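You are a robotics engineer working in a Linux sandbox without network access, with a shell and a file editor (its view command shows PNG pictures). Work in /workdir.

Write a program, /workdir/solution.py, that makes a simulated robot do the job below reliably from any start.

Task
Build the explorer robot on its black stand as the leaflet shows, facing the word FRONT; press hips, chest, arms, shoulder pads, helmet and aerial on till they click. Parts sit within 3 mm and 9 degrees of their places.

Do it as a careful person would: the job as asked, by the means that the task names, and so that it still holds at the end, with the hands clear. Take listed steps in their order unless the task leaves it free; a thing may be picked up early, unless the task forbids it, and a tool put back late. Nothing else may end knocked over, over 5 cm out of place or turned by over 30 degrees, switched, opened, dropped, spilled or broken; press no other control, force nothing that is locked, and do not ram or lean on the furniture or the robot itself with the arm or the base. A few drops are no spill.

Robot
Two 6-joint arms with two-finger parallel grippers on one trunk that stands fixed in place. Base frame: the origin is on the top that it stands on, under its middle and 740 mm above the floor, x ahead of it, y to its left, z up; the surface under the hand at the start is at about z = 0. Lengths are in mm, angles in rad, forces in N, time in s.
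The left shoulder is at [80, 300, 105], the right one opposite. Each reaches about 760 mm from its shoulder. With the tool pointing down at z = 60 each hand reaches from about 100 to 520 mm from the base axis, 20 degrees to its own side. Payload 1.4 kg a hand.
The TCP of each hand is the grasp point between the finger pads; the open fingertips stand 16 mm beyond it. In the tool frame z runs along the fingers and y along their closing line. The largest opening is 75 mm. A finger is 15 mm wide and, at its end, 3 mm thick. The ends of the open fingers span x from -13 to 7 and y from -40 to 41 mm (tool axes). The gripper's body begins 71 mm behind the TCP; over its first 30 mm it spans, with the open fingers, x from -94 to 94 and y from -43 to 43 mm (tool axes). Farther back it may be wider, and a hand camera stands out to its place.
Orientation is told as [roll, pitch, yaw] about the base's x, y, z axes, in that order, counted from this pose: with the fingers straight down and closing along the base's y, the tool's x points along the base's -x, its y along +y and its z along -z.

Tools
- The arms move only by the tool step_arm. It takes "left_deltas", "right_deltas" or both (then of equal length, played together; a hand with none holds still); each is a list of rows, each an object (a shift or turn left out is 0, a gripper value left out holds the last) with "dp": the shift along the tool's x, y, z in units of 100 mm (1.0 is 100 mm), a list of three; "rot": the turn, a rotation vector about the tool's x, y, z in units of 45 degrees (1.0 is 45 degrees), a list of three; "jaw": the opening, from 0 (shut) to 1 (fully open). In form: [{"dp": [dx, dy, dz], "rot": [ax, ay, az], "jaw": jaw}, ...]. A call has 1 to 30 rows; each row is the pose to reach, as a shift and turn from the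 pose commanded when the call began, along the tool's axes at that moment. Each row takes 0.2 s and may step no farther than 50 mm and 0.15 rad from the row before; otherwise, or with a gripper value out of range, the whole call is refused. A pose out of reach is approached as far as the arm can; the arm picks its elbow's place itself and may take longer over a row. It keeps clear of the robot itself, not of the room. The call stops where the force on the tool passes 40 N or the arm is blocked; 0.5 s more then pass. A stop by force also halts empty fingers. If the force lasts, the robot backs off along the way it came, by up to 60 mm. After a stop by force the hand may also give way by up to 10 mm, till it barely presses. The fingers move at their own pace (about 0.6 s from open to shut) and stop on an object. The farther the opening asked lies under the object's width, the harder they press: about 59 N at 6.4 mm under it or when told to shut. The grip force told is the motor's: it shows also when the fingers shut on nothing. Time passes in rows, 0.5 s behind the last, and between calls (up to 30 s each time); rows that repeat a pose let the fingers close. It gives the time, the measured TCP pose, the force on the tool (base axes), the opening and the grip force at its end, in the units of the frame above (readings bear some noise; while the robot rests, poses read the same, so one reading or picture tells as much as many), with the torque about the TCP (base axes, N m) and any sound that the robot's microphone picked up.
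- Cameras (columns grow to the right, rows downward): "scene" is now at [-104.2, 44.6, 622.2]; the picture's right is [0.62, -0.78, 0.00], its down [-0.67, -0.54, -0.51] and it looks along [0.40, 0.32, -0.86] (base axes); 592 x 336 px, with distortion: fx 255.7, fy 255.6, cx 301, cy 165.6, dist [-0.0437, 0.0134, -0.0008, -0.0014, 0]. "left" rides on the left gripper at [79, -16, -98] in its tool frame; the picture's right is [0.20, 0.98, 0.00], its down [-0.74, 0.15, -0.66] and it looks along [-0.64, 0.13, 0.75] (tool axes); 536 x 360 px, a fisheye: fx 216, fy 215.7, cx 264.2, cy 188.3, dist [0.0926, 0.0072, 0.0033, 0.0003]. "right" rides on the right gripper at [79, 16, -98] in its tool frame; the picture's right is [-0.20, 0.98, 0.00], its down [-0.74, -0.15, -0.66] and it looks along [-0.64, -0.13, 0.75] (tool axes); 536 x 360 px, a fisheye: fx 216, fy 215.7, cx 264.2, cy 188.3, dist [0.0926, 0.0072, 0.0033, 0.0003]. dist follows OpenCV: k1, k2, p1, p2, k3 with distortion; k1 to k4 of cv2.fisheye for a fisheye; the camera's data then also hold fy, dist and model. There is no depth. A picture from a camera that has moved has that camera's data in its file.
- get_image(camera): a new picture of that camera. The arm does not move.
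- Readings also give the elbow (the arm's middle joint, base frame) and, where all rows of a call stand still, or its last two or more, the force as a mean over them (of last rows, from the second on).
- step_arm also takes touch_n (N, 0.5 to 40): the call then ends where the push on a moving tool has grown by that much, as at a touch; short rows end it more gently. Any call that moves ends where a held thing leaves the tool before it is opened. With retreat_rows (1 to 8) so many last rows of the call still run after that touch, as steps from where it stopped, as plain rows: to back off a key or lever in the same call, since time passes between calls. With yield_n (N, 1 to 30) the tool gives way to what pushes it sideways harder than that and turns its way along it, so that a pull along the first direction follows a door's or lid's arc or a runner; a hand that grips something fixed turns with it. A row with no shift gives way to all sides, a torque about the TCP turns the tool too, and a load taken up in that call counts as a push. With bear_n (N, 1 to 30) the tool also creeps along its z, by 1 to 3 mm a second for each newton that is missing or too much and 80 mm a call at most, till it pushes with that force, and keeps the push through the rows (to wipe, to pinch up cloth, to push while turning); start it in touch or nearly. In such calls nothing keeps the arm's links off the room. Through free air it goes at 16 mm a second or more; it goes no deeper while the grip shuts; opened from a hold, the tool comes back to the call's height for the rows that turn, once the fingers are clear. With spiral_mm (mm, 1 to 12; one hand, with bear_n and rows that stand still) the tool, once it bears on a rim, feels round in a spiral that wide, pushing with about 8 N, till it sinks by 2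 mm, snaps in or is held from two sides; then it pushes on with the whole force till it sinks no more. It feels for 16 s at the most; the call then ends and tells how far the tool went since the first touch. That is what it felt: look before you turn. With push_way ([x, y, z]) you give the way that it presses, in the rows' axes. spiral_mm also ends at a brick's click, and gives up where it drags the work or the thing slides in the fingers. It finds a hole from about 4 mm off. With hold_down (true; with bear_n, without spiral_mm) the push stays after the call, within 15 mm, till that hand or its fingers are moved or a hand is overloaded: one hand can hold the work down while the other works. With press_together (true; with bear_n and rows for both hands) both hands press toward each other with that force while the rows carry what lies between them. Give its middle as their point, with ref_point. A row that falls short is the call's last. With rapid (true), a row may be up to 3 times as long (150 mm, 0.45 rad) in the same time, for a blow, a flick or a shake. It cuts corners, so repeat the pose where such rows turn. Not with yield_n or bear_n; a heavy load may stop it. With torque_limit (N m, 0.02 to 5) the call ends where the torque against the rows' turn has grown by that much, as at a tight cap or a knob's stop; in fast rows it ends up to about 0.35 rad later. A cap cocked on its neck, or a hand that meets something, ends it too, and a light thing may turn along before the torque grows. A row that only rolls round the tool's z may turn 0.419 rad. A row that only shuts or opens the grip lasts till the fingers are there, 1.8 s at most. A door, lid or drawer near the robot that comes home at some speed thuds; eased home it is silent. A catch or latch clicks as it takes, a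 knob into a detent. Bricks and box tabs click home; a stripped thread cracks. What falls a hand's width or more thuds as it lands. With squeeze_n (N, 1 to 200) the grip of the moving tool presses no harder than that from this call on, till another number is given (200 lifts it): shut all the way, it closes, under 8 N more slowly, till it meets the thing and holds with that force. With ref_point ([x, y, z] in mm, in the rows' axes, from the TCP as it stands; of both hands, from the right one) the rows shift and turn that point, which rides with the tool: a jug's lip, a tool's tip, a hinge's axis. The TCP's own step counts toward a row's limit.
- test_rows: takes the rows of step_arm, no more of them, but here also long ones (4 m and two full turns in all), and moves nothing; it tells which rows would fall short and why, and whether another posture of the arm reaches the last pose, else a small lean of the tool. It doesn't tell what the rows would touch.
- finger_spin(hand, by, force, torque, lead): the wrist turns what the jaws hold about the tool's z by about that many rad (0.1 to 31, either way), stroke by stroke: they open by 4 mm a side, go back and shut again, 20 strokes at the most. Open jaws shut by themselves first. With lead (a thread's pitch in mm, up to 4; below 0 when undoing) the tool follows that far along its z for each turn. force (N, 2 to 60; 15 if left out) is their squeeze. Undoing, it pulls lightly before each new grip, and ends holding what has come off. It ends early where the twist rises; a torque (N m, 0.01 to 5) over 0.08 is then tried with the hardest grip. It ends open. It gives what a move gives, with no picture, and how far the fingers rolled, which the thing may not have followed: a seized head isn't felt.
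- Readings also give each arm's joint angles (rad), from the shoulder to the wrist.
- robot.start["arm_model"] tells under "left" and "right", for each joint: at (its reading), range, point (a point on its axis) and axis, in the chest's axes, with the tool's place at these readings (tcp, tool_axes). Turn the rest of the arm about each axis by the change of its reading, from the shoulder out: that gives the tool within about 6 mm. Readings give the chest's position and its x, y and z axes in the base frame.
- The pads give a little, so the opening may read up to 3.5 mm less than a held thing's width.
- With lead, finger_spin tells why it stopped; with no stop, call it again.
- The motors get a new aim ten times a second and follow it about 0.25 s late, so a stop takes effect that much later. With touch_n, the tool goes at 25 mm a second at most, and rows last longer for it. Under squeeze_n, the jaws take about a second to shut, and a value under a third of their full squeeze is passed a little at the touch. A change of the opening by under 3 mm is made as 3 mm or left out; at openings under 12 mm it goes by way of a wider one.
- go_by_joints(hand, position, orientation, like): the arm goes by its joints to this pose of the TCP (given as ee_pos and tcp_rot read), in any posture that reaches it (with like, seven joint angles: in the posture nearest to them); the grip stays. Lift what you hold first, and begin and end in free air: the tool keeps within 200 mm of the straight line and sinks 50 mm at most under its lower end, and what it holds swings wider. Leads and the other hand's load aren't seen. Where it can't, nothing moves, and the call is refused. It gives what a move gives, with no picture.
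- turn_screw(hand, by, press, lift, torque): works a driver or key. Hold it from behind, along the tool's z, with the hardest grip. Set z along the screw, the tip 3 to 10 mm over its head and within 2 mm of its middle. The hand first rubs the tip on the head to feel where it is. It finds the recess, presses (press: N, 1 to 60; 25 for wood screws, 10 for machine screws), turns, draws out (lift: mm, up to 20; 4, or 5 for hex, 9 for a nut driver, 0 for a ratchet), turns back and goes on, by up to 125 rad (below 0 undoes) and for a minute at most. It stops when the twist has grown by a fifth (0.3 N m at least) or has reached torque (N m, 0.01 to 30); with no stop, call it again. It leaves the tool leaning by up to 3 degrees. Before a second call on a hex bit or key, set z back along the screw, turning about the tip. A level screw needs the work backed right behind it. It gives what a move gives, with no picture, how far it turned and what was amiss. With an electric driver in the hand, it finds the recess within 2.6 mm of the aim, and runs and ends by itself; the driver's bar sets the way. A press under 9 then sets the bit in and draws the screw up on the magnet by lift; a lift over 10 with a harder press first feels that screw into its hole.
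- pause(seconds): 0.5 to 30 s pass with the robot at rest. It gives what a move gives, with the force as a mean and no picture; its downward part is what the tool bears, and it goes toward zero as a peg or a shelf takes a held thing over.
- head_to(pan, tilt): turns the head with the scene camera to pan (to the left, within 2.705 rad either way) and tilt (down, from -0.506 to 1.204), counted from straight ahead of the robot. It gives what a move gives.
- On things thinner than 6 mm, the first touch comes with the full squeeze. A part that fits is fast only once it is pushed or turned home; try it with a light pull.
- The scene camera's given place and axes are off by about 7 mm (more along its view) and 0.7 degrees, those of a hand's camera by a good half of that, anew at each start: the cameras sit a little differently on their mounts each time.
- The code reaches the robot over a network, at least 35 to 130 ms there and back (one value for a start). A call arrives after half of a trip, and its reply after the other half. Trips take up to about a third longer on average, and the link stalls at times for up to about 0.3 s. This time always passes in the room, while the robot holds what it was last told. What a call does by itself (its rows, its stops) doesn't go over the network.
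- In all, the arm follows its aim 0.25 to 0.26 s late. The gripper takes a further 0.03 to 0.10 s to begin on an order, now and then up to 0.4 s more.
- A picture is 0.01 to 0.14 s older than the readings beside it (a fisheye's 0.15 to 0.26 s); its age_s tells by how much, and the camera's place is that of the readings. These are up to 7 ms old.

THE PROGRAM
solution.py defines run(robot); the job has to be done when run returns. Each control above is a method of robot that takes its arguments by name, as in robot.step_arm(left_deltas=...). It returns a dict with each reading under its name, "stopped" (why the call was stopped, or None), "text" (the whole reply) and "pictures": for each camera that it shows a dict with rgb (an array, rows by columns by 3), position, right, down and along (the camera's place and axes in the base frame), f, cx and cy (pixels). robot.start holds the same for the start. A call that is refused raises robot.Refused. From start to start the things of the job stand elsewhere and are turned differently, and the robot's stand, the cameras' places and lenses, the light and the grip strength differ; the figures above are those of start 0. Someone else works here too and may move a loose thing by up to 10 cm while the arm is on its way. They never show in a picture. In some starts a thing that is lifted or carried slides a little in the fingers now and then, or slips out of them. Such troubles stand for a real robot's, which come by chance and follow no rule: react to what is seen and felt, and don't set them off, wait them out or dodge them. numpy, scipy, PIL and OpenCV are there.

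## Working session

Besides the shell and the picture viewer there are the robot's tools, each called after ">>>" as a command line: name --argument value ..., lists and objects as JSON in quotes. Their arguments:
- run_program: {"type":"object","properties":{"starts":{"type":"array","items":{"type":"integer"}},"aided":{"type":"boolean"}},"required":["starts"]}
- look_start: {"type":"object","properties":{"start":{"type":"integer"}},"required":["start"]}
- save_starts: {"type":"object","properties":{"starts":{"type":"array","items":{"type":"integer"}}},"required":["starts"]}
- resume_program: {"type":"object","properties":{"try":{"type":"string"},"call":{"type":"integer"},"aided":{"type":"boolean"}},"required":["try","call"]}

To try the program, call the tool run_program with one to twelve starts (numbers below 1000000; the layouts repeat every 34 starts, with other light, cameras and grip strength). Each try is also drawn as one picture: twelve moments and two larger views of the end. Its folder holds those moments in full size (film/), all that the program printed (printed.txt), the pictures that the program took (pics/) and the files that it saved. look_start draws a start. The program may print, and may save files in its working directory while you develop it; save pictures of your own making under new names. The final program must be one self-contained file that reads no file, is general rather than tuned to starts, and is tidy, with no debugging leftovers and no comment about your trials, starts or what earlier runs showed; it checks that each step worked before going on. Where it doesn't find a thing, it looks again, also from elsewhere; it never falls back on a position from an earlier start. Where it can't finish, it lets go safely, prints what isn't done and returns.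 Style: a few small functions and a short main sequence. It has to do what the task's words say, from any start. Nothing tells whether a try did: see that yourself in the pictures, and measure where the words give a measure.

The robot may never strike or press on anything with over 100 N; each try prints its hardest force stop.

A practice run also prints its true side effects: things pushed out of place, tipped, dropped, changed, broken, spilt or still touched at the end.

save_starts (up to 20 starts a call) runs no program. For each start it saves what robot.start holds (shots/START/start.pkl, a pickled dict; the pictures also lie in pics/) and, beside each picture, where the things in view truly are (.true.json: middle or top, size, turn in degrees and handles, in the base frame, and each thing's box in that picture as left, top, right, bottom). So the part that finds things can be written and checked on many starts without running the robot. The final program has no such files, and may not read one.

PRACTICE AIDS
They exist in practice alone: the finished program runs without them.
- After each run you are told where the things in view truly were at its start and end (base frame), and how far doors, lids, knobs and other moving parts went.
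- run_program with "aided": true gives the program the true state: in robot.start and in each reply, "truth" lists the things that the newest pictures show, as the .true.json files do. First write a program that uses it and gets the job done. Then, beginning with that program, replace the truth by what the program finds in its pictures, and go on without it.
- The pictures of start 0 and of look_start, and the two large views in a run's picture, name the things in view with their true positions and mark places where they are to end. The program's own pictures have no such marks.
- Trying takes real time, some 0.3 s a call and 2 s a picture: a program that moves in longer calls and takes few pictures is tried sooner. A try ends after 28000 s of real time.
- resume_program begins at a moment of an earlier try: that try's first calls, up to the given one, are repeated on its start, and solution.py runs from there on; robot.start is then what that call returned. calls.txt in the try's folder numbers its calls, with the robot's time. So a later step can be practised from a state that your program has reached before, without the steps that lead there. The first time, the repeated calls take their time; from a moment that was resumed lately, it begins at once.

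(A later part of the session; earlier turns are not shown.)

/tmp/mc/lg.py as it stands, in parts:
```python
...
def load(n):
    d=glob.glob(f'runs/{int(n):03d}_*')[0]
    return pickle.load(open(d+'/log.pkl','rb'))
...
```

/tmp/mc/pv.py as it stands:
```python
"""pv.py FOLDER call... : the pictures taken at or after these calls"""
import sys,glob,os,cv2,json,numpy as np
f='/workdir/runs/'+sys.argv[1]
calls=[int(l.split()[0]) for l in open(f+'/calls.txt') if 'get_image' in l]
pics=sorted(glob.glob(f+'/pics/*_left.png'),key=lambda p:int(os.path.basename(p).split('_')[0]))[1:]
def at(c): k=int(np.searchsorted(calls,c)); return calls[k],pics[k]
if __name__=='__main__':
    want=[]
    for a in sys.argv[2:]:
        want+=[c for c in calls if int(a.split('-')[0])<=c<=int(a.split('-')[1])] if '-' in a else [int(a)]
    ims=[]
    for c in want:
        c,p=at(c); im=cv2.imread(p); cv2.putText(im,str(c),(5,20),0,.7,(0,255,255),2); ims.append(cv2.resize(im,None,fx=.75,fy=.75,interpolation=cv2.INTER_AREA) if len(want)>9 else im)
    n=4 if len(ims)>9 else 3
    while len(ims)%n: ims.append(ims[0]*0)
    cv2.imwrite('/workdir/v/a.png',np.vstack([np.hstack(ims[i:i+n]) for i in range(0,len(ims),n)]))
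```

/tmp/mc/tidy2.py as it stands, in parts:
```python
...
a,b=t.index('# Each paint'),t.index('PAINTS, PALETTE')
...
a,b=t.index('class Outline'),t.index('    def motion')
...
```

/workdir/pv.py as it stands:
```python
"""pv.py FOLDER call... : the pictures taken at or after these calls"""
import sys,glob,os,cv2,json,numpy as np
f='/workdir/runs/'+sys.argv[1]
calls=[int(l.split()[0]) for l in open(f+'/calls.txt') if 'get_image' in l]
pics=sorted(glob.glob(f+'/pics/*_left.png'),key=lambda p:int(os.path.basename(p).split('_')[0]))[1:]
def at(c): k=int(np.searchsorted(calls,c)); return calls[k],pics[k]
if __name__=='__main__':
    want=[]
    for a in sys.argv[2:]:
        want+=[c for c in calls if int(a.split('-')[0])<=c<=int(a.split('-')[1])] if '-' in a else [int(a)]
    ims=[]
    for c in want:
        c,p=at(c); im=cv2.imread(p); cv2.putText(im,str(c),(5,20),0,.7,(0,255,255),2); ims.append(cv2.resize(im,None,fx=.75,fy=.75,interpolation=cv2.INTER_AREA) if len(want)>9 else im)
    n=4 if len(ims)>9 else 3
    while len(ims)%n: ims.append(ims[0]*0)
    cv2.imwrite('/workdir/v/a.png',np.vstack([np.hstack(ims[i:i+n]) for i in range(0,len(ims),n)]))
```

View /workdir/v/b.png

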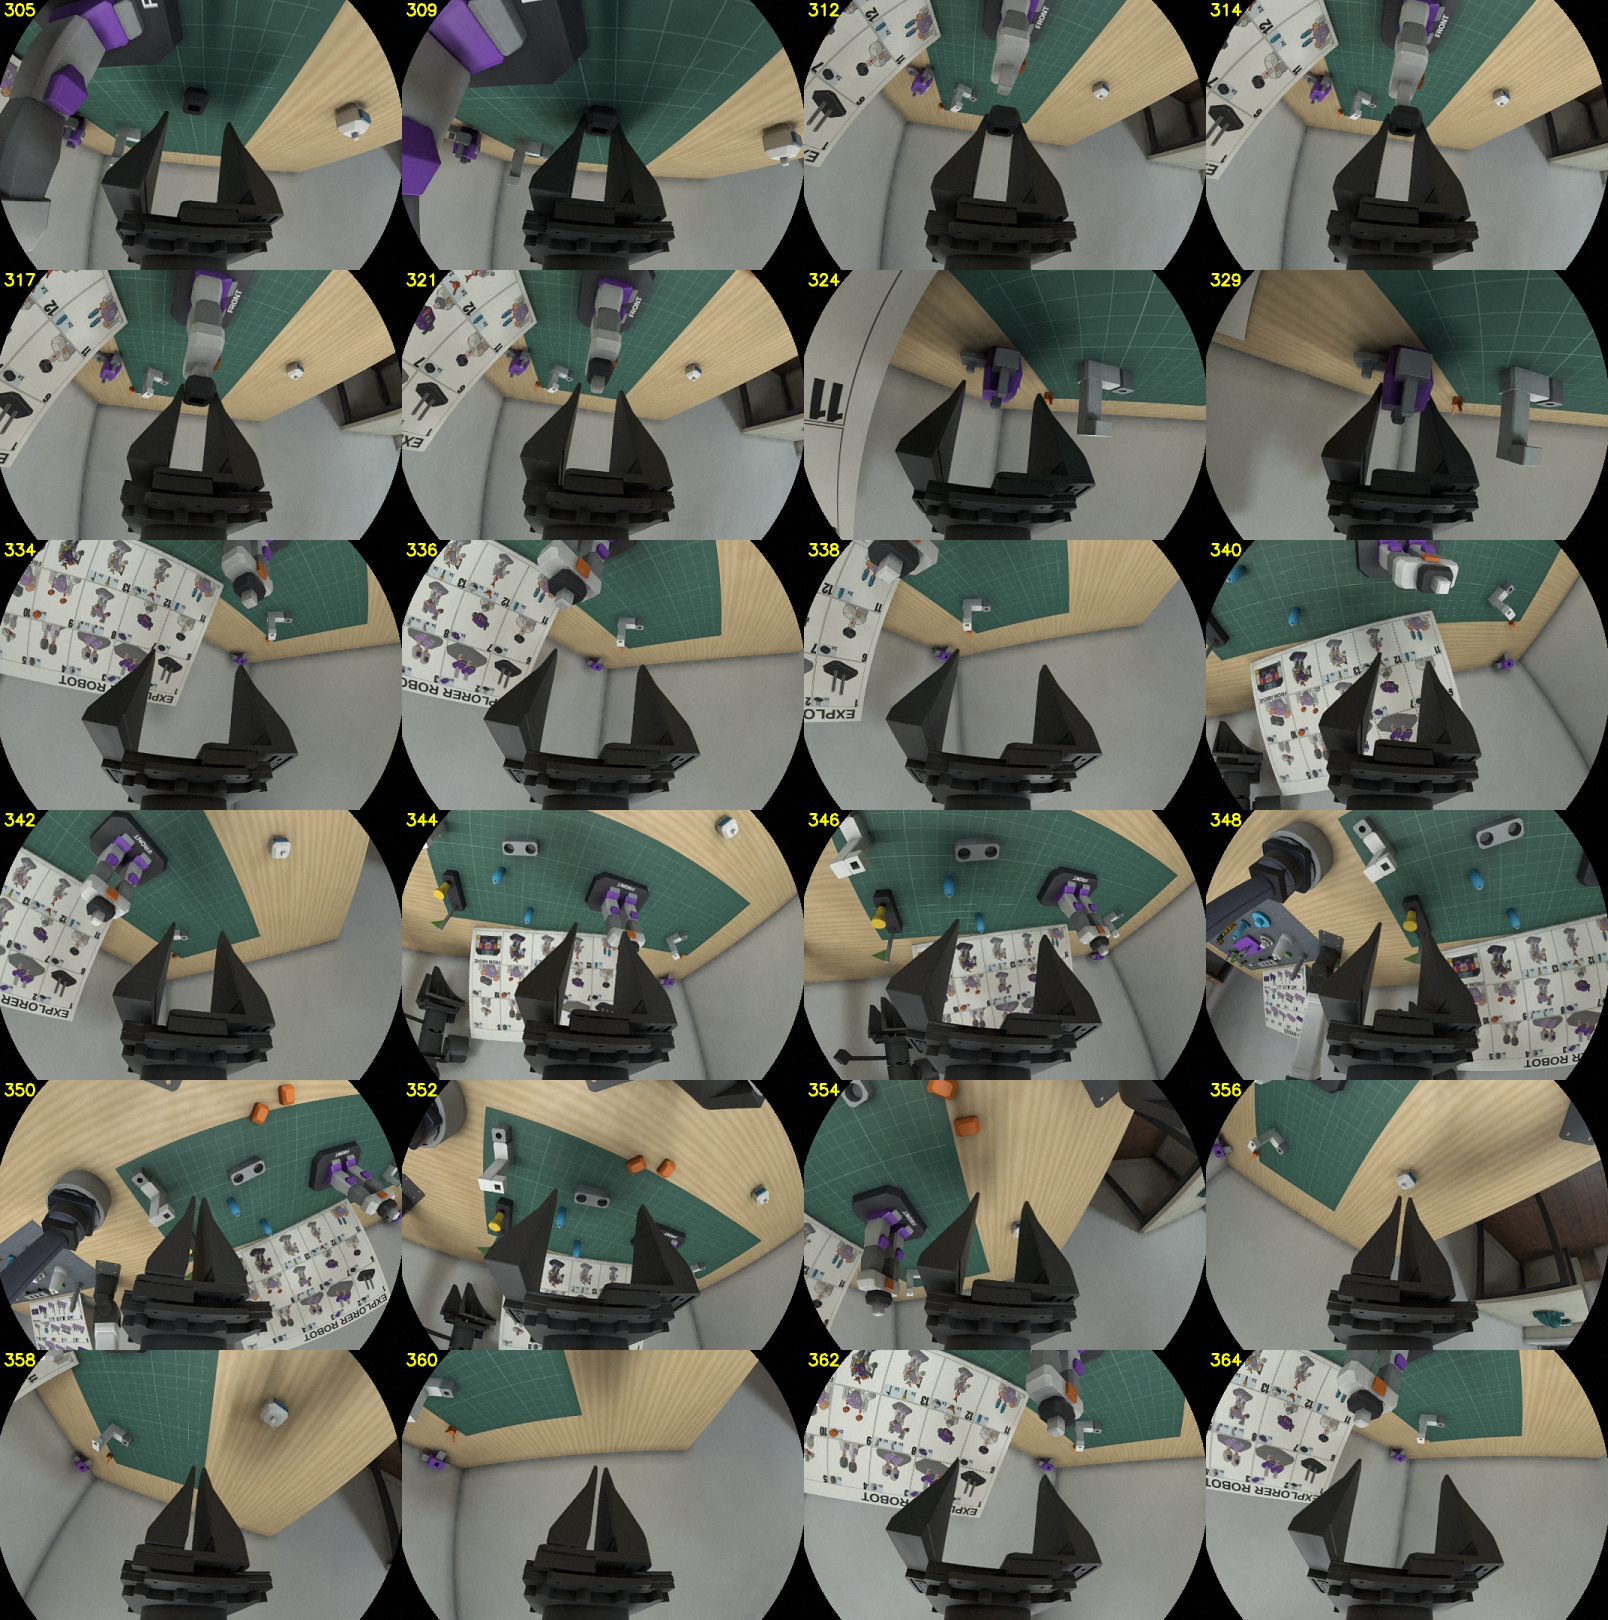

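View /workdir/v/a.png

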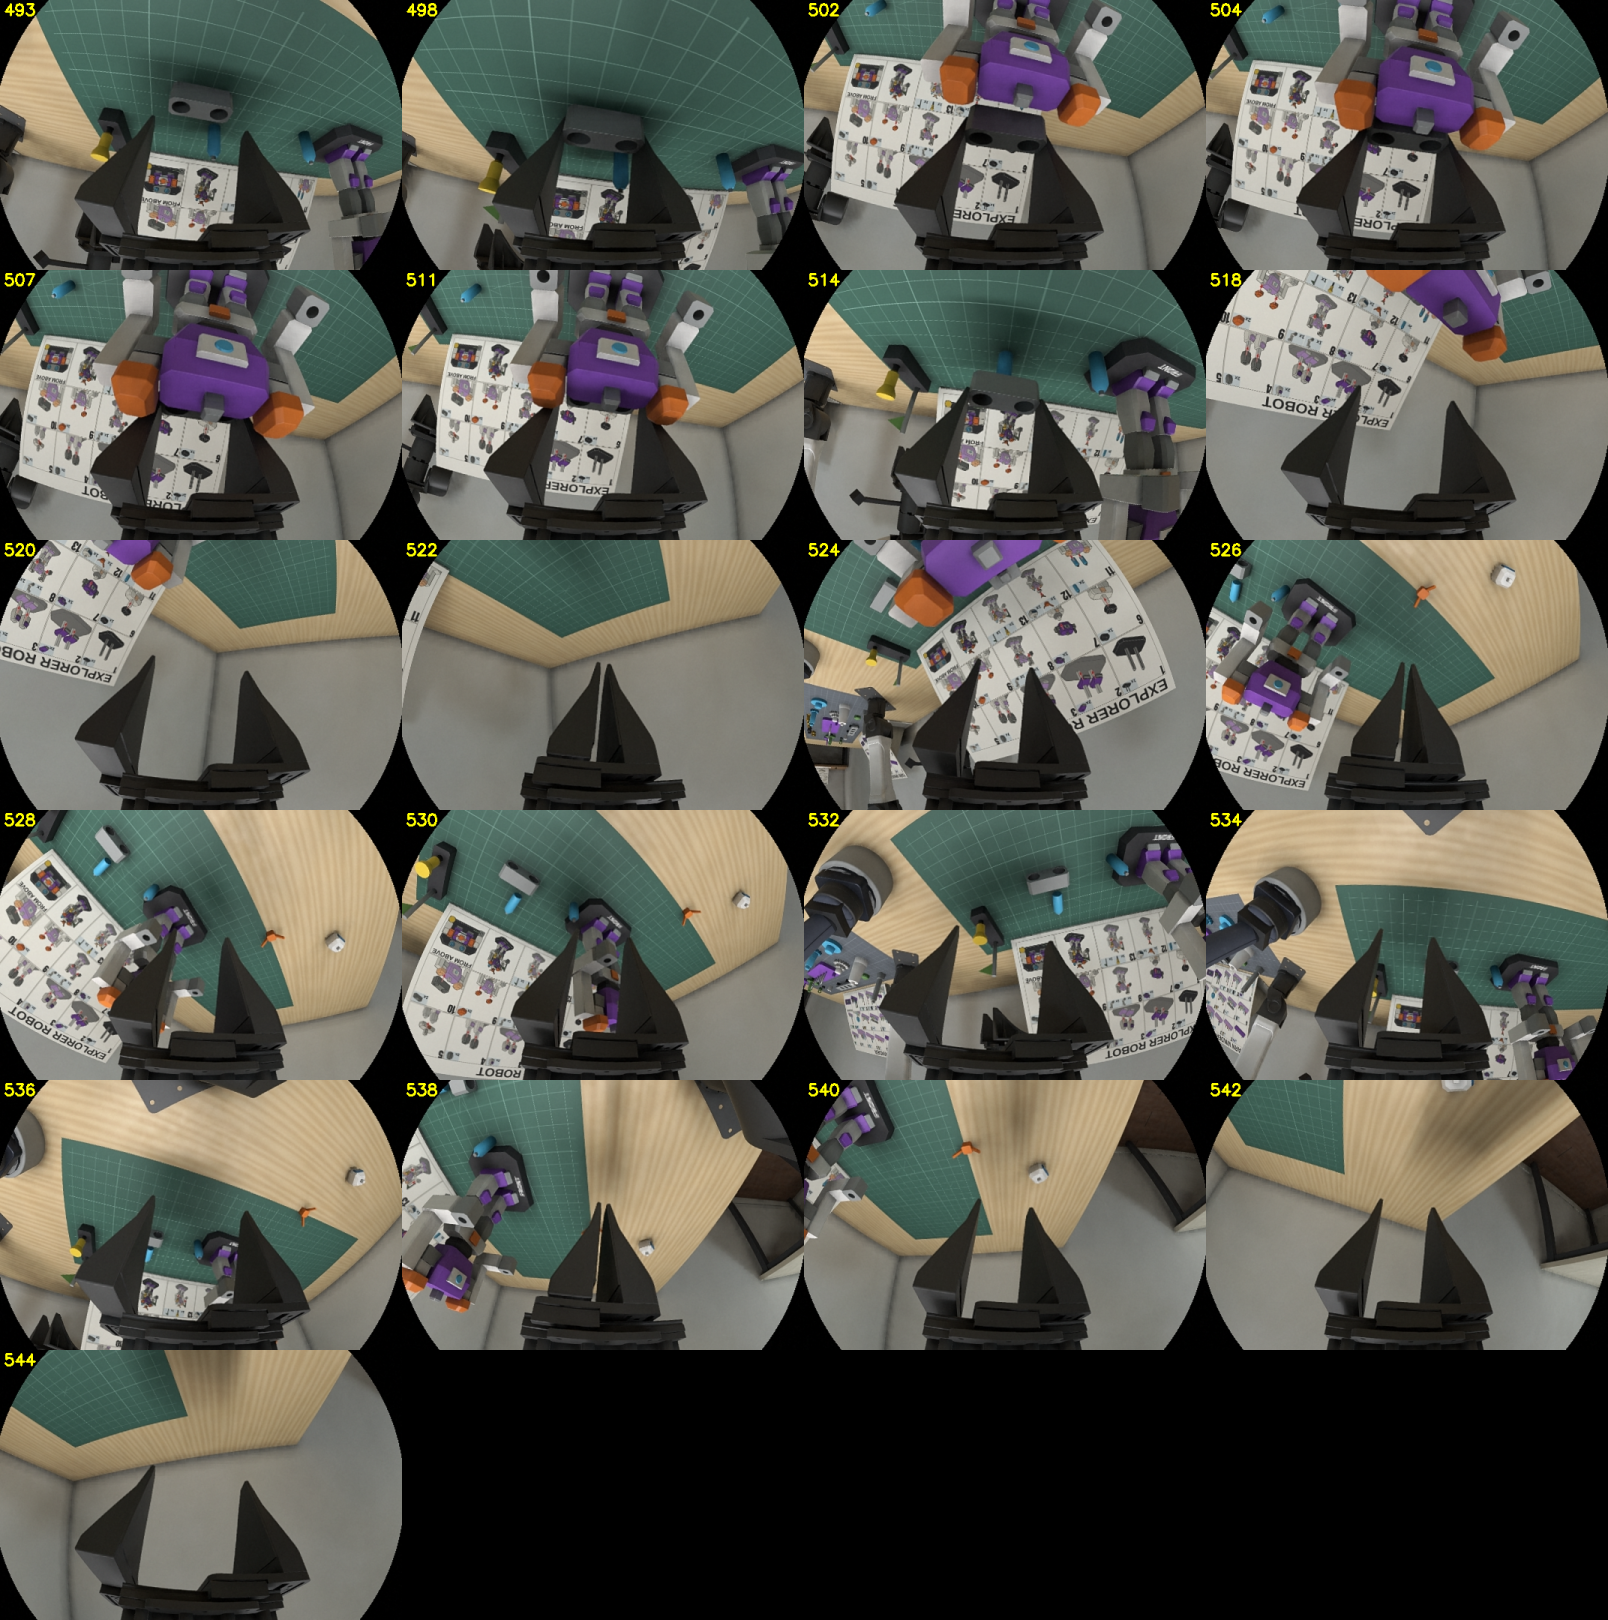

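```bash
cd /workdir; cat plan.py
```

```text
from arm import *

# ---------------------------------------------------------------- clearance, free ways and grasps

def distance(a, A, b, B, far):
    """The gap between two shapes, told up to far."""
    if np.linalg.norm(apply(A, a.middle) - apply(B, b.middle)) > a.radius + b.radius + far:
        return far
    for one, T, two, U in ((a, A, b, B), (b, B, a, A)):
        dots = apply(inv(U) @ T, one.dots)
        dots = dots[((dots > two.low - far) & (dots < two.high + far)).all(1)]
        if len(dots):
            far = min(far, two.gap(np.eye(4), dots).min())
    return far

def clearance(arm, q, width, obstacles, held=None, far=8.0, floor=0.0):
    """How near the arm at these joint angles, with what it holds (shape, pose in the tool), comes to the obstacles.

    The table counts as lying deeper by floor. From parts high up on the figure, all but the fingers keep more room."""
    T = arm.tool(q)
    balls, radii = links(q)
    balls = apply(arm.cal.trunk(), balls)
    load = [(held[0], T @ held[1])] if held else []
    bodies = lambda spare: [(gripper(round(width), spare), T), (wrist(spare), T), *load]
    gap = min(far, *[shape.bottom(U) + floor for shape, U in bodies(0)])
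    for other, V in obstacles:
        spare = 6 if V[2, 3] > 70 else 0
        nearest = (np.linalg.norm(balls - apply(V, other.middle), axis=1) - radii).min()
        if other is not BODY and nearest < other.radius + far + spare:
            gap = min(gap, (other.gap(V, balls) - radii).min() - spare)
        for shape, U in bodies(spare):
            gap = min(gap, distance(shape, U, other, V, max(gap, 0)))
        if gap < 0:
            break
    return gap

def is_free(arm, T, width, obstacles, need, held=None, floor=0.0, room=.05):
    """Whether the tool can be at T with this much clearance, and the joints with so much room before their stops."""
    q = arm.joints(T)
    return margin(q) > room and clearance(arm, q, width, obstacles, held, need + .1, floor) > need

def ways_between(start, goal, rng):
    """Corners of ways in joint space: up, across and down at some heights, and then with detours of all sorts."""
    about = lambda q, spread: within_limits(q + rng.normal(0, spread, 6), .06)
    for height in (0, 90, 130, 180, 240, 300, 360):
        yield [start, raised(start, height), raised(goal, height), goal]
    for detour in ("end", "start", "middle") * 100:
        height = rng.uniform(100, 380)
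        up, down = raised(start, height), raised(goal, height)
        if detour == "middle":
            yield [start, *[up] * rng.integers(2), about((up + down) / 2, .25), *[down] * rng.integers(2), goal]
        elif detour == "end":
            beside = about(goal, .08)
            yield [start, up, raised(beside, height), beside, goal]
        else:
            beside = about(start, .08)
            yield [start, beside, raised(beside, height), down, goal]

def route(arm, goal, width, obstacles, held=None):
    """Corners of a free way from where the arm is to goal, or None. It needs less room near its two ends."""
    ends = [(arm.tool(q), clearance(arm, q, width, obstacles, held, 20)) for q in (arm.q, goal)]

    def free(a, b):
        n = int(np.abs(b - a) @ SWEEP / 12.5) + 1
        for k in np.random.default_rng(0).permutation(n) + .5:
            q = a + (b - a) * k / n
            need = min(room, *[gap - 3 + caution * apart(arm.tool(q), T, 100) for T, gap in ends])
            if (need < room or k % 2 < 1) and clearance(arm, q, width, obstacles, held, need + .1) < need:
                return False
        return True

    rng = np.random.default_rng(1)
    for room, caution in ((20, .15), (11, .05)):
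        for way in ways_between(arm.q, goal, rng):
            legs = sorted(zip(way, way[1:]), key=lambda leg: np.abs(leg[1] - leg[0]) @ SWEEP)
            if all(free(*leg) for leg in legs):
                for k in range(len(way) - 2, 0, -1):
                    if free(way[k - 1], way[k + 1]):
                        del way[k]
                return way[1:]

class Grasp:
    """The tool's pose in a part's frame."""

    def __init__(self, kind, G, width, drawback):
        self.kind, self.G, self.width, self.drawback = kind, G, width, drawback

    @cached_property
    def fits(self):
        """Whether the hand keeps clear of the rest of the part; a flag's cloth may be turned aside a little."""
        near = lambda shape: distance(shape, self.G, self.kind.shape, np.eye(4), 5)
        shut, ajar = (self.width + extra for extra in ((6, 16) if self.kind is FLAG else (1, 10)))
        return near(gripper(round(shut))) > -.2 and near(gripper(round(ajar))) > 2.5 and near(WRIST) > 4

@lru_cache(None)
def grasps(kind):
    """Each grip of a kind, with the tool at every lean and the part more or less deep between the fingers."""
    found = []
    for point, axis, width, drawback in kind.grips:
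        for y in (axis, -axis)[:1 if kind.round else 2]:
            for lean in np.radians(range(0, 360, 4)):
                z = turn(y * lean) @ (X if y[2] else -Z)
                for depth, cost in ((3, 0), (8, 1), (11.5, 5)):
                    G = pose(np.array([np.cross(y, z), y, z]).T, point - z * depth)
                    rise = max(0, 2.5 - apply(G, gripper(20).points[:16])[:, 2].min())
                    rise *= rise < 12 and z[2] < -.2
                    found.append(Grasp(kind, lifted(G, rise), width, drawback + cost + rise / 5))
    return found

def comfort(arm, poses):
    """How awkward each of these tool poses is for the arm and its camera."""
    q, up = arm.cal.rough_joints(poses), poses[:, 2]
    lowest = (up[:, :3] @ np.vstack([gripper(20).points[:16], WRIST.points[:8]]).T).min(1) + up[:, 3]
    lean, room = np.degrees(np.arctan2(-up[:, 0], -up[:, 2])), margin(q)
    cost = ((lean - 30) / 20) ** 2 + 6 * np.abs(up[:, 1])
    cost += 3 * np.maximum(0, 1 - room / .3) + 6 * np.maximum(0, q[:, 2] - 2.4) + (q[:, 5] / 1.6) ** 2
    cost += np.maximum(0, 55 - up @ LENS[:, 3]) / 10 + 2 * np.maximum(0, 2.5 - lowest)
    possible = (room > .06) & (lowest > 0) & (up[:, 2] < -.2) & (np.abs(up[:, 1]) < .5) & (up[:, 0] < .8)
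    return np.where(possible, cost + arm.dislike(poses), np.inf)

def way_out(arm, T, width, obstacles, need, length=40):
    """A pose to which the open hand can draw back straight from T, or None."""
    back = -T[:3, 2]
    for way in (back, unit(back + Z), Z, unit(back * [1, 1, .2])):
        end = pose(p=way * length) @ T
        if all(is_free(arm, U, width, obstacles, need, floor=2, room=.04) for U in between(T, end, 14)):
            return end

def way_clear(arm, obstacles):
    """Joint angles a short way off, in the direction in which the hand gets clear of things best."""
    J = jac(arm.q) * np.array([1, 1, 1, 60, 60, 60])[:, None]
    ways = unit(np.random.default_rng(0).normal(size=(120, 6)) * [1, 1, 1, .3, .3, .3]) * 35
    ends = within_limits(arm.q + ways @ J @ np.linalg.inv(J.T @ J + 100 * np.eye(6)), .04)
    room = lambda end: sum(clearance(arm, q, arm.width, obstacles, far=15) for q in np.linspace(arm.q, end, 5)[1:])
    return max(ends, key=room)
```

```bash
cd /workdir; cat bench.py
```

```text
from plan import *

# ---------------------------------------------------------------- what stands where

def about_base(azimuth, radius, z, lean, twist=0, roll=0):
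    """A tool pose, told from the arm's base (angles in degrees)."""
    place = rz(np.radians(azimuth)) @ [radius, 0, 0] + [*BASE[:2], z]
    return pose(tool(azimuth, lean, roll) @ rz(np.radians(twist)), place)

# Tool poses about the arm's base from which its camera sees the whole work area.
SURVEY = np.array([(8, 290, 185, 14, 0, 0), (-12, 250, 185, 12, 10, 0), (-38, 240, 185, 12, -10, 8),
                   (-62, 300, 170, 10, 15, -8), (-72, 190, 140, 0, 0, 0), (-45, 140, 130, 0, -20, 0),
                   (-5, 150, 135, 0, -30, 10), (28, 250, 180, 12, -25, 0), (34, 400, 180, 20, -30, -10),
                   (22, 480, 195, 34, 0, 0), (6, 440, 200, 30, 15, 8), (-20, 360, 205, 22, 45, 0)])

@dataclass
class Seat:
    """A part's place on the thing that takes it."""
    kind: Kind
    support: Thing
    offset: tuple
    entry: float
    click: bool
    facing: Thing
    yaw: float = 0.0

    def turned(self, step):
        """This seat; for the flag, whose rod fits any way round, also turned more and more, by so many degrees."""
        angles = sorted(range(-180, 180, step), key=abs) if self.kind is FLAG else [0]
        return [replace(self, yaw=np.radians(angle)) for angle in angles]

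    def at(self, height=0.0):
        """The part's pose so high above its place; within the play of its peg it faces as the stand does."""
        T = self.support.pose @ pose(p=self.offset)
        return lifted(T @ pose(rz(np.clip(difference(self.facing.pose, T)[5], -.07, .07) + self.yaw)), height)

    def height_of(self, thing):
        """How high above this place a thing is that has started on its peg or in its hole; else None."""
        x, y, z = apply(inv(self.at()) @ thing.pose, self.kind.mouth) - self.kind.mouth
        started = thing.kind is self.kind and thing.upright and np.hypot(x, y) < 5 and -15 < z < self.entry - 3
        return z if started else None

class Bench:
    """What stands where, and the arm's ways between it."""

    def __init__(self, robot):
        self.arm, self.dice = Arm(robot), np.random.default_rng(0)
        self.things, self.built = [], []
        self.held = self.in_hand = None  # the part in the hand, and its pose in the tool's frame
        self.brink = np.zeros((0, 3))  # points that lie beyond the table's edge
        self.stale = False  # whether a picture has shown that something has been moved

    def all(self, kind):
        return [t for t in self.things if t.kind is kind]

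    def loose(self):
        return [t for t in self.things if t.kind.grips and t not in self.built and t is not self.held]

    def seat(self):
        """The place of the next part, or of the last when all are on."""
        kind, support, *fit = STEPS[min(len(self.built), len(STEPS) - 1)]
        stand = self.all(STAND)[0]
        return Seat(kind, stand if support is None else self.built[support], *fit, stand)

    def bearing(self, point):
        """Azimuth (degrees) and distance of a point from the arm's base."""
        x, y, _ = apply(inv(self.arm.cal.trunk()), point) - BASE
        return np.degrees(np.arctan2(y, x)), np.hypot(x, y)

    def on_table(self, point):
        return np.linalg.norm((self.brink - point)[:, :2], axis=1).min(initial=np.inf) > 25

    def obstacles(self, *but):
        things = [(t.shape, t.pose) for t in self.things if t not in but and t is not self.held]
        trunk = self.arm.cal.trunk()
        return things + [(OTHER_HAND, trunk @ read_pose(self.arm.reply, "right")), (BODY, trunk)]

    def near(self, thing, pics):
        return in_the_way(self.obstacles(thing), thing.shape, thing.pose, pics)

    def way(self, T, opening=None):
        """Corners of a free way to a tool pose, or None."""
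        arm, load = self.arm, self.held and (self.held.shape, self.in_hand)
        arm.fix = np.eye(4)
        goal = arm.joints(T)
        return route(arm, goal, max(arm.width, opening or 0), self.obstacles(), load) if margin(goal) > 0 else None

    def travel(self, T, opening=None):
        """Brings the tool to a pose by a free way."""
        arm, way = self.arm, self.way(T, opening)
        if way is None:
            raise Trouble("no free way")
        path = []
        for a, b in zip([arm.q] + way, way):
            n = int(np.abs(b - a) @ SWEEP / 45) + 1
            path += [a + (b - a) * k / n for k in range(1, n + 1)]
        arm.follow(path, opening)
        if arm.strays():
            note("  STRAYS", arm.q - arm.aim)
            arm.take_over()
            arm.follow(way[-1:])

    def look(self):
        """A picture; where it shows bare table in a thing's place, the bench is marked for a new survey."""
        pic = self.arm.look()
        for thing in self.loose():
            uv, _, _, area = pixels_over(pic, thing.shape, thing.pose, 200)
            if len(uv) * area > 200 and np.median(bareness(sample(pic.tints, uv))) > .6:
                note("  gone?", thing.kind.name, len(uv) * area)
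                self.stale = True
        return pic

    def first_survey(self):
        """Calibrates the arm on the mat, and finds the things."""
        arm, pics = self.arm, []
        arm.follow([raised(arm.q, height) for height in (140, 160, 180)], rest=0)
        for k, place in enumerate(SURVEY):
            with suppress(Trouble):
                arm.follow([ik(about_base(*place))], (50, 25, 8, 35, 75)[k % 5])
                pics.append(arm.snap())
        self.take_stock(arm.calibrate(pics), False)

    def survey(self, pics, anew=None):
        """Looks over the work area again, from new places, adding to these pictures. One kind may be sought anew."""
        arm, swing = self.arm, sum(self.bearing(stand.middle)[0] + 8 for stand in self.all(STAND))
        places = SURVEY + np.eye(6)[0] * swing
        nearer = lambda place: np.linalg.norm(about_base(*place)[:3, 3] - arm.tool()[:3, 3])
        for place in np.roll(places, -np.argmin([nearer(place) for place in places]), 0):
            for _ in range(12):
                T = arm.cal.trunk() @ about_base(*place + self.dice.uniform(-1, 1, 6) * [10, 50, 25, 8, 25, 10])
                if is_free(arm, T, OPEN, self.obstacles(), 30):
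                    with suppress(Trouble):
                        self.travel(T, self.dice.choice([5, 40, OPEN]))
                        pics.append(arm.look())
                    break
        self.things = [t for t in self.things if t.kind is not anew or t in self.built]
        self.take_stock(pics, True)

    def take_stock(self, pics, fallen, doubted=()):
        """Keeps the things that the pictures still show in their places, and looks for the others.

        If some are doubted, just these are sought anew. With fallen, a part may also lie or be half mounted."""
        if not pics:
            raise Trouble("there is no free place to look from")
        was, stood = self.things, [stand.pose for stand in self.all(STAND)]
        self.things, self.stale = list(self.built), False
        scene = Scene(pics, self.obstacles())
        for thing in [t for t in was if t not in self.built and t not in doubted]:
            if doubted or thing.kind is LEAFLET or scene.confirms(thing, was):
                self.things.append(scene.add(thing))
        if not self.all(STAND):
            self.things += scene.find([STAND], 80, 6) or [t for t in was if t.kind is STAND]
        for stand in self.all(STAND):
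            if stood:
                self.carry_along(stand, stood[0])
            if not self.all(LEAFLET):
                self.things += scene.find_leaflet(stand)
            self.find_parts(scene, fallen, fallen and not doubted)
            for thing in [t for t in self.loose() if t.upright and t not in was]:
                period = 2 * np.pi / thing.kind.turns
                thing.pose = thing.pose @ pose(rz(period * np.rint(difference(stand.pose, thing.pose)[5] / period)))
        note("found", len(self.things), "missing", [kind.name for kind in self.missing()], [(t.kind.name, *t.pose[:2, 3].round().tolist(), t.pose[2, :3].round(1).tolist()) for t in self.things if fallen and t not in was])

    def find_parts(self, scene, fallen, started):
        """Looks for the missing parts: on the next seat if one may be started there, on the table, in the rack.

        Fallen parts are also sought on the stand. When none has fallen, the table's edge is noted."""
        seat, rods = self.seat(), (FLAG, LANTERN)
        if started and seat.kind in self.missing():
            self.things += scene.find_among(seat.kind, [seat.at(height) for height in np.arange(0, seat.entry, 3)])
        self.things += scene.find([kind for kind in self.missing() if kind not in (LEAFLET, *rods)], fallen=fallen)
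        for rack, kind in itertools.product(self.all(RACK), [kind for kind in rods if kind in self.missing()]):
            self.things += scene.find_among(kind, [rack.pose @ pose(p=hole) for hole in RACK_HOLES])
        if fallen:
            scene.include(seat.facing)
            self.things += scene.find([kind for kind in self.missing() if kind.grips], 16, 12, True)
        else:
            self.brink = scene.cells[scene.off_table(True)]

    def carry_along(self, stand, stood):
        """If the stand has been moved from where it stood, what is built on it has gone with it."""
        stand.pose = stand.pose @ pose(rz(np.pi * (stand.pose[:3, 0] @ stood[:3, 0] < 0)))
        if apart(stand.pose, stood, 50) > 5:
            for thing in self.built:
                thing.pose = stand.pose @ inv(stood) @ thing.pose

    def missing(self):
        kinds = [STAND, LEAFLET, RACK] + [step.kind for step in STEPS]
        for thing in self.things:
            kinds.remove(thing.kind)
        return kinds
```

```bash
cd /workdir; cat arm.py
```

```text
from scene import *

# ---------------------------------------------------------------- the arm

STIFFNESS = np.array([90, 90, 90, 10, 10, 10]) * 1e3  # of the joints, in N mm for a radian
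SAG = np.array([0, 0, .005, -.002, 0, 0])
OPEN = 75.0
CRAMPED = 150  # nearer than this to its base, the arm may refuse to rise straight

class Trouble(Exception):
    """A step went wrong in a way that calls for a fresh look."""

def friction(q):
    """How far each joint trails its command; it grows with the weight that the joint bears."""
    unloaded = np.array([.0035, .001, .002, .009, .009, .01])
    return unloaded + np.abs(weight_lever(q)) * [0, 4.6e-5, 4.4e-5, 7e-5, 7e-5, 0]

def between(A, B, step=8.0):
    """Poses on the straight way from A (left out) to B."""
    d = difference(B, A)
    n = int(max(np.linalg.norm(d[:3]) / step, np.linalg.norm(d[3:]) * 150 / step)) + 1
    return [shifted(A, d * k / n) for k in range(1, n + 1)]

def in_steps(start, end):
    """Joint angles on the way from start (left out) to end, each near enough to the one before to make a row."""
    for n in range(1, 99):
        way = [start + (end - start) * k / n for k in range(n + 1)]
        steps = np.array([difference(fk(a), fk(b)) for a, b in zip(way, way[1:])]).reshape(n, 2, 3)
        gentle = min(end[2], start[2]) > .65 or abs(end[2] - start[2]) < .035 * n
        if gentle and (np.linalg.norm(steps, axis=-1) < [48, .145]).all():
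            break
    return way[1:]

def raised(q, height):
    """Joint angles with the tool brought up to a height, leaning as it must; near the base it also moves outward."""
    out, gain = (fk(q)[:3, 3] - BASE) * [1, 1, 0], height - fk(q)[2, 3]
    goal = fk(q)[:3, 3] + gain * Z + unit(out) * np.clip(CRAMPED - np.linalg.norm(out), 0, gain)
    for _ in range(12 if gain > 0 else 0):
        J, e = jac(q), goal - fk(q)[:3, 3]
        free = np.diag(np.clip(np.minimum(q - LIMITS[:, 0], LIMITS[:, 1] - q) * 4 - .3, .01, 1))
        A = np.vstack([J[:3], J[3:] * 40]) @ free
        d = free @ np.linalg.solve(A.T @ A + 300 * np.eye(6), A[:3].T @ (e * 40 / max(40, np.linalg.norm(e))))
        q = within_limits(q + d, .05)
    return q

class Arm:
    """The left arm: moves by its joints with their friction allowed for, and knows from the mat where it truly is."""

    def __init__(self, robot):
        self.robot, self.mat, self.mat_colour = robot, None, None
        self.fix = np.eye(4)  # what the last picture has shown the calibration to be off by
        self.side = np.zeros(6)  # the way that each joint was last driven
        self.shunned = []  # tool poses that have gone wrong in this step
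        self.opening, self.snaps, self.pops, self.balked = OPEN, 0, 0, False
        self.read(robot.start)
        self.cal = Calibration(inv(read_pose(robot.start)) @ Picture(robot.start["pictures"]["left"]).pose)
        self.take_over()

    def listen(self, reply):
        """Counts the clicks of joints that go home, and the pops of those that come apart."""
        heard = reply.get("heard") or ""
        self.snaps, self.pops = self.snaps + heard.count("snap"), self.pops + heard.count("pop")
        return reply

    def read(self, reply):
        self.reply, self.q, self.width = self.listen(reply), ik(read_pose(reply)), reply["left_width"]
        if np.isnan(self.q).any():
            self.q = np.delete(reply["left_joint angles"], 2)

    def take_over(self):
        """Makes the present pose the commanded one, so that later rows count from a known pose."""
        self.aim = self.q.copy()
        T = fk(self.aim)
        angles = Rot.from_matrix(T[:3, :3] @ DOWN).as_euler("xyz")
        with suppress(self.robot.Refused):
            self.read(self.robot.go_by_joints(hand="left", position=T[:3, 3].tolist(), orientation=angles.tolist()))

    def send(self, aims, opening=None, **how):
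        """Commands joint angles, one row each."""
        rows = [self.aim]
        for aim in aims:
            rows += in_steps(rows[-1], within_limits(aim, .003))
        self.opening = self.opening if opening is None else float(np.clip(opening, 0, OPEN))
        for first in range(1, len(rows), 30):
            part = rows[first:first + 30]
            deltas = [inv(fk(self.aim)) @ fk(q) for q in part]
            deltas = [{"dp": (D[:3, 3] / 100).tolist(), "rot": (rotvec(D) * 4 / np.pi).tolist(),
                       "jaw": self.opening / OPEN} for D in deltas]
            self.read(self.robot.step_arm(left_deltas=deltas, **how))
            self.aim = part[-1]
            self.balked = "would meet" in self.reply["text"]
            why = self.reply["stopped"] or ("reach" in self.reply["text"] and "a pose was out of reach")
            if why:
                self.take_over()
                raise Trouble(why)

    def follow(self, path, opening=None, rest=2, driven=1):
        """Runs through joint angles, the command of each driven joint ahead of it by the friction."""
        aims, last = [], self.q
        for q in path:
            self.side = np.clip(self.side + (q - last) / .002, -1, 1)
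            aims.append(q + self.side * friction(q) * driven - SAG)
            last = q
        self.send(aims + aims[-1:] * rest, opening)

    def tool(self, q=None):
        """The tool's true pose, now or at other joint angles."""
        return self.fix @ self.cal.tool(self.q if q is None else q, self.side * .01)

    def joints(self, T):
        return self.cal.joints(inv(self.fix) @ T, self.side * .01)

    def slide(self, T, step=8.0):
        """Moves the tool straight to T."""
        path = [self.joints(U) for U in between(self.tool(), T, step)]
        if min(margin(q) for q in path) <= 0:
            raise Trouble("a straight move is out of reach")
        self.follow(path)

    def reach(self, T):
        """Moves the tool straight to T, and makes up for what the fingertips are then off."""
        self.slide(T)
        for _ in range(2):
            short = apply(T, FINGERTIP) - apply(self.tool(), FINGERTIP)
            note("   short", short)
            if not 2 < np.linalg.norm(short * [1, 1, 1.5]) < 10:
                break
            self.steer(FINGERTIP, [short / 2, short])

    def creep(self, T):
        """Moves the tool straight to T; base and shoulder then inch through their friction till the tips are there."""
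        self.slide(lifted(T, 4), 6)
        J = self.cal.trunk()[:3, :3] @ jac(self.q, FINGERTIP)[:3] * [1, 1, 0, 0, 0, 0]
        for _ in range(7):
            short = np.linalg.pinv(J) @ (apply(T, FINGERTIP) - apply(self.tool(), FINGERTIP))
            way = np.sign(short) * (np.abs(short) > .003)
            if not way.any():
                return
            slip = np.clip(.6 * friction(self.q) - way * (self.aim - self.slack()), 0, .008)
            self.send([self.aim + way * (np.minimum(np.abs(short), .012) + slip)] * 3)

    def strays(self):
        """Whether the arm, in free air, stands farther from its command than friction explains."""
        return self.q[2] > .55 and (np.abs(self.slack() - self.aim) - friction(self.q)).max() > .03

    def rise(self, height, step=8.0):
        """Lifts the tool straight up; where the arm cannot do so, it leans as it must."""
        T = lifted(self.tool(), height)
        if margin(self.joints(T)) > .02 and np.hypot(*(fk(self.q)[:3, 3] - BASE)[:2]) > CRAMPED:
            return self.slide(T, step)
        self.follow([raised(self.q, fk(self.q)[2, 3] + height * k / 4) for k in range(1, 5)])

    def slack(self):
        """The command under which every joint stays where it is, in the middle of its friction."""
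        return self.q - SAG

    def steer(self, point, shifts):
        """Carries a point of the tool through small shifts, by the shoulder and two wrist joints alone."""
        driven = np.array([0, 1, 0, 1, 1, 0])
        J = self.cal.trunk()[:3, :3] @ jac(self.q, point)[:3] * driven
        self.follow(self.q + np.array(shifts) @ np.linalg.pinv(J).T, driven=driven)

    def outward(self):
        """The level direction from the arm's base to its hand."""
        return unit((self.tool()[:3, 3] - apply(self.cal.trunk(), BASE)) * [1, 1, 0])

    def push(self, base, point, force):
        """Commands the arm beyond base by as much as it takes to bear on a point with this force."""
        self.send([base + jac(self.q, point)[:3].T @ (force @ self.cal.trunk()[:3, :3]) / STIFFNESS] * 2)

    def jaw(self, opening, squeeze=200):
        """Moves the fingers with the joints slack; a stretched arm keeps its command, as a new one would move it."""
        aim = self.slack() if self.q[2] > 1 else self.aim
        self.send([aim] * (2 if squeeze > 50 else 10), opening, squeeze_n=squeeze)

    def dislike(self, poses):
        """A cost for tool poses like those that have just gone wrong."""
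        squares = [(((poses - T) * [6, 6, 6, .03]) ** 2).sum((1, 2)) for T in self.shunned]
        return sum((4 * np.exp(-square / 4) for square in squares), np.zeros(len(poses)))

    def holds(self):
        return self.reply["left_gripper_force"] > 15 and self.width > self.opening + 1.5

    def snap(self):
        """A picture with the arm's state."""
        pic = Picture(self.listen(self.robot.get_image(camera="left"))["pictures"]["left"])
        pic.q, pic.push, pic.width = self.q, self.side * .01, self.width
        return pic

    def expect(self, pic):
        return self.cal.camera(pic.q, self.cal.terms(pic.q, pic.push))[0]

    def set_pose(self, pic, C):
        pic.pose, pic.tool = C, C @ inv(self.cal.mount())
        pic.blockers = [(gripper(round(pic.width) + 1), pic.tool)]
        tint(pic, self.mat_colour)

    def calibrate(self, pics):
        """Learns the arm's errors from some pictures, the surest first. Gives those whose pose the grid told."""
        seed = max(pics, key=lambda pic: len(GridLines(pic).rays))
        self.mat = find_mat(seed, self.expect(seed))
        self.mat_colour = np.median(np.vstack([pic.rgb[mat_mask(pic) > 0] for pic in pics]), 0)
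        left, done = list(pics), []
        while left:
            for pic in left:
                pic.grid = pic.grid or grid_pose(pic, self.expect(pic), self.mat)
            options = [(self.cal.unwrap(pic, self.mat), pic) for pic in left if pic.grid and (done or pic is seed)]
            options = [(lead, C, pic) for (C, misfit, lead), pic in options if misfit < 100]
            if not options:
                break
            _, C, pic = max(options, key=itemgetter(0))
            pic.pose = C
            self.cal.learn(pic, C)
            left.remove(pic)
            done.append(pic)
        self.fit_fingers(pics)
        for pic in done:
            self.set_pose(pic, pic.pose)
        return done

    def look(self):
        """A picture whose pose is taken from the mat's grid where that shows, which also betters the calibration."""
        pic = self.snap()
        C = self.expect(pic)
        pic.grid = grid_pose(pic, C, self.mat)
        if pic.grid:
            U, misfit, lead = self.cal.unwrap(pic, self.mat)
            if misfit < 150 and lead > 15:
                cov = pic.grid[1]
                C = shifted(U, cov @ np.linalg.solve(cov + 4 * NOISE, difference(C, U)))
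                self.cal.learn(pic, U)
        self.set_pose(pic, C)
        self.fix = pic.tool @ inv(self.cal.tool(pic.q, pic.push))
        return pic

    def fit_fingers(self, pics):
        """Finds where the camera truly sits on the hand from the fingers in its pictures."""
        views, T = [copy.copy(pic) for pic in pics], np.eye(4)
        for view in views:
            view.pose, view.own = self.cal.mount0, Shape(*finger_solids(max(view.width, .1), 4))
        for span in (12, 4):
            T = search(views[0].own, T, views, np.eye(6)[:3], [span] * 3)
        T = refine(views[0].own, T, views, np.diag([.01] * 3 + [3e5] * 3))[0]
        self.cal.pin_mount(inv(T) @ self.cal.mount0)
```

```bash
cd /workdir; python3 - <<'E'
import sys; sys.argv=['x','070_start752424']
import pv,cv2,numpy as np
ims=[]
for c in (498,502,504,507,511,514):
    c,p=pv.at(c); im=cv2.imread(p)[60:300,110:430]; im=cv2.resize(im,None,fx=1.7,fy=1.7,interpolation=cv2.INTER_CUBIC); im=(255*(im/255.)**.65).astype('uint8'); cv2.putText(im,str(c),(5,20),0,.7,(0,255,255),2); ims.append(im)
cv2.imwrite('v/a.png',np.vstack([np.hstack(ims[:3]),np.hstack(ims[3:])]))
import json
for c in (498,502,504,507,511,514):
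    c,p=pv.at(c); d=json.load(open(p[:-4]+'.json')); print(c,d['position'],d['along'])
E
sed -n 493,518p runs/070_start752424/calls.txt | tr '\n' ';'; grep -n "BACKPACK" parts.py planner.py
```

```text
498 [139.1, 149.4, 85.5] [0.7083, -0.5271, -0.4695]
502 [366.7, 282.4, 275.5] [0.7244, -0.5099, -0.4641]
504 [363.4, 285.2, 261.5] [0.7283, -0.5067, -0.4612]
507 [369.4, 284.6, 249.8] [0.7095, -0.4962, -0.5005]
511 [348.1, 305.2, 260.3] [0.7389, -0.5198, -0.4287]
514 [178.7, 176.1, 117.2] [0.7034, -0.6596, -0.2648]
493 1055.0 s get_image;494 1057.7 s step_arm;495 1059.0 s step_arm;496 1060.4 s step_arm;497 1061.8 s step_arm;498 1061.9 s get_image;499 1063.9 s step_arm;500 1071.2 s step_arm;501 1074.2 s step_arm;502 1074.2 s get_image;503 1076.1 s step_arm;504 1076.2 s get_image;505 1081.1 s step_arm;506 1083.7 s step_arm;507 1083.8 s get_image;508 1085.5 s step_arm;509 1086.6 s step_arm;510 1088.6 s step_arm;511 1088.7 s get_image;512 1104.3 s step_arm;513 1105.8 s step_arm;514 1105.9 s get_image;515 1108.7 s step_arm;516 1109.7 s step_arm;517 1116.4 s step_arm;518 1116.4 s get_image;parts.py:128:BACKPACK = Kind("backpack", [("grey", block(0, 22, 59, 24, 4)), bore(22, 16.8, x=18), bore(22, 16.8, x=-18)],
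parts.py:162:    (BACKPACK, 8, (0, 32.3, 12), 12.5, False), (TANK, 13, (-18, 0, 6), 16, False), (TANK, 13, (18, 0, 6), 16, False),
```

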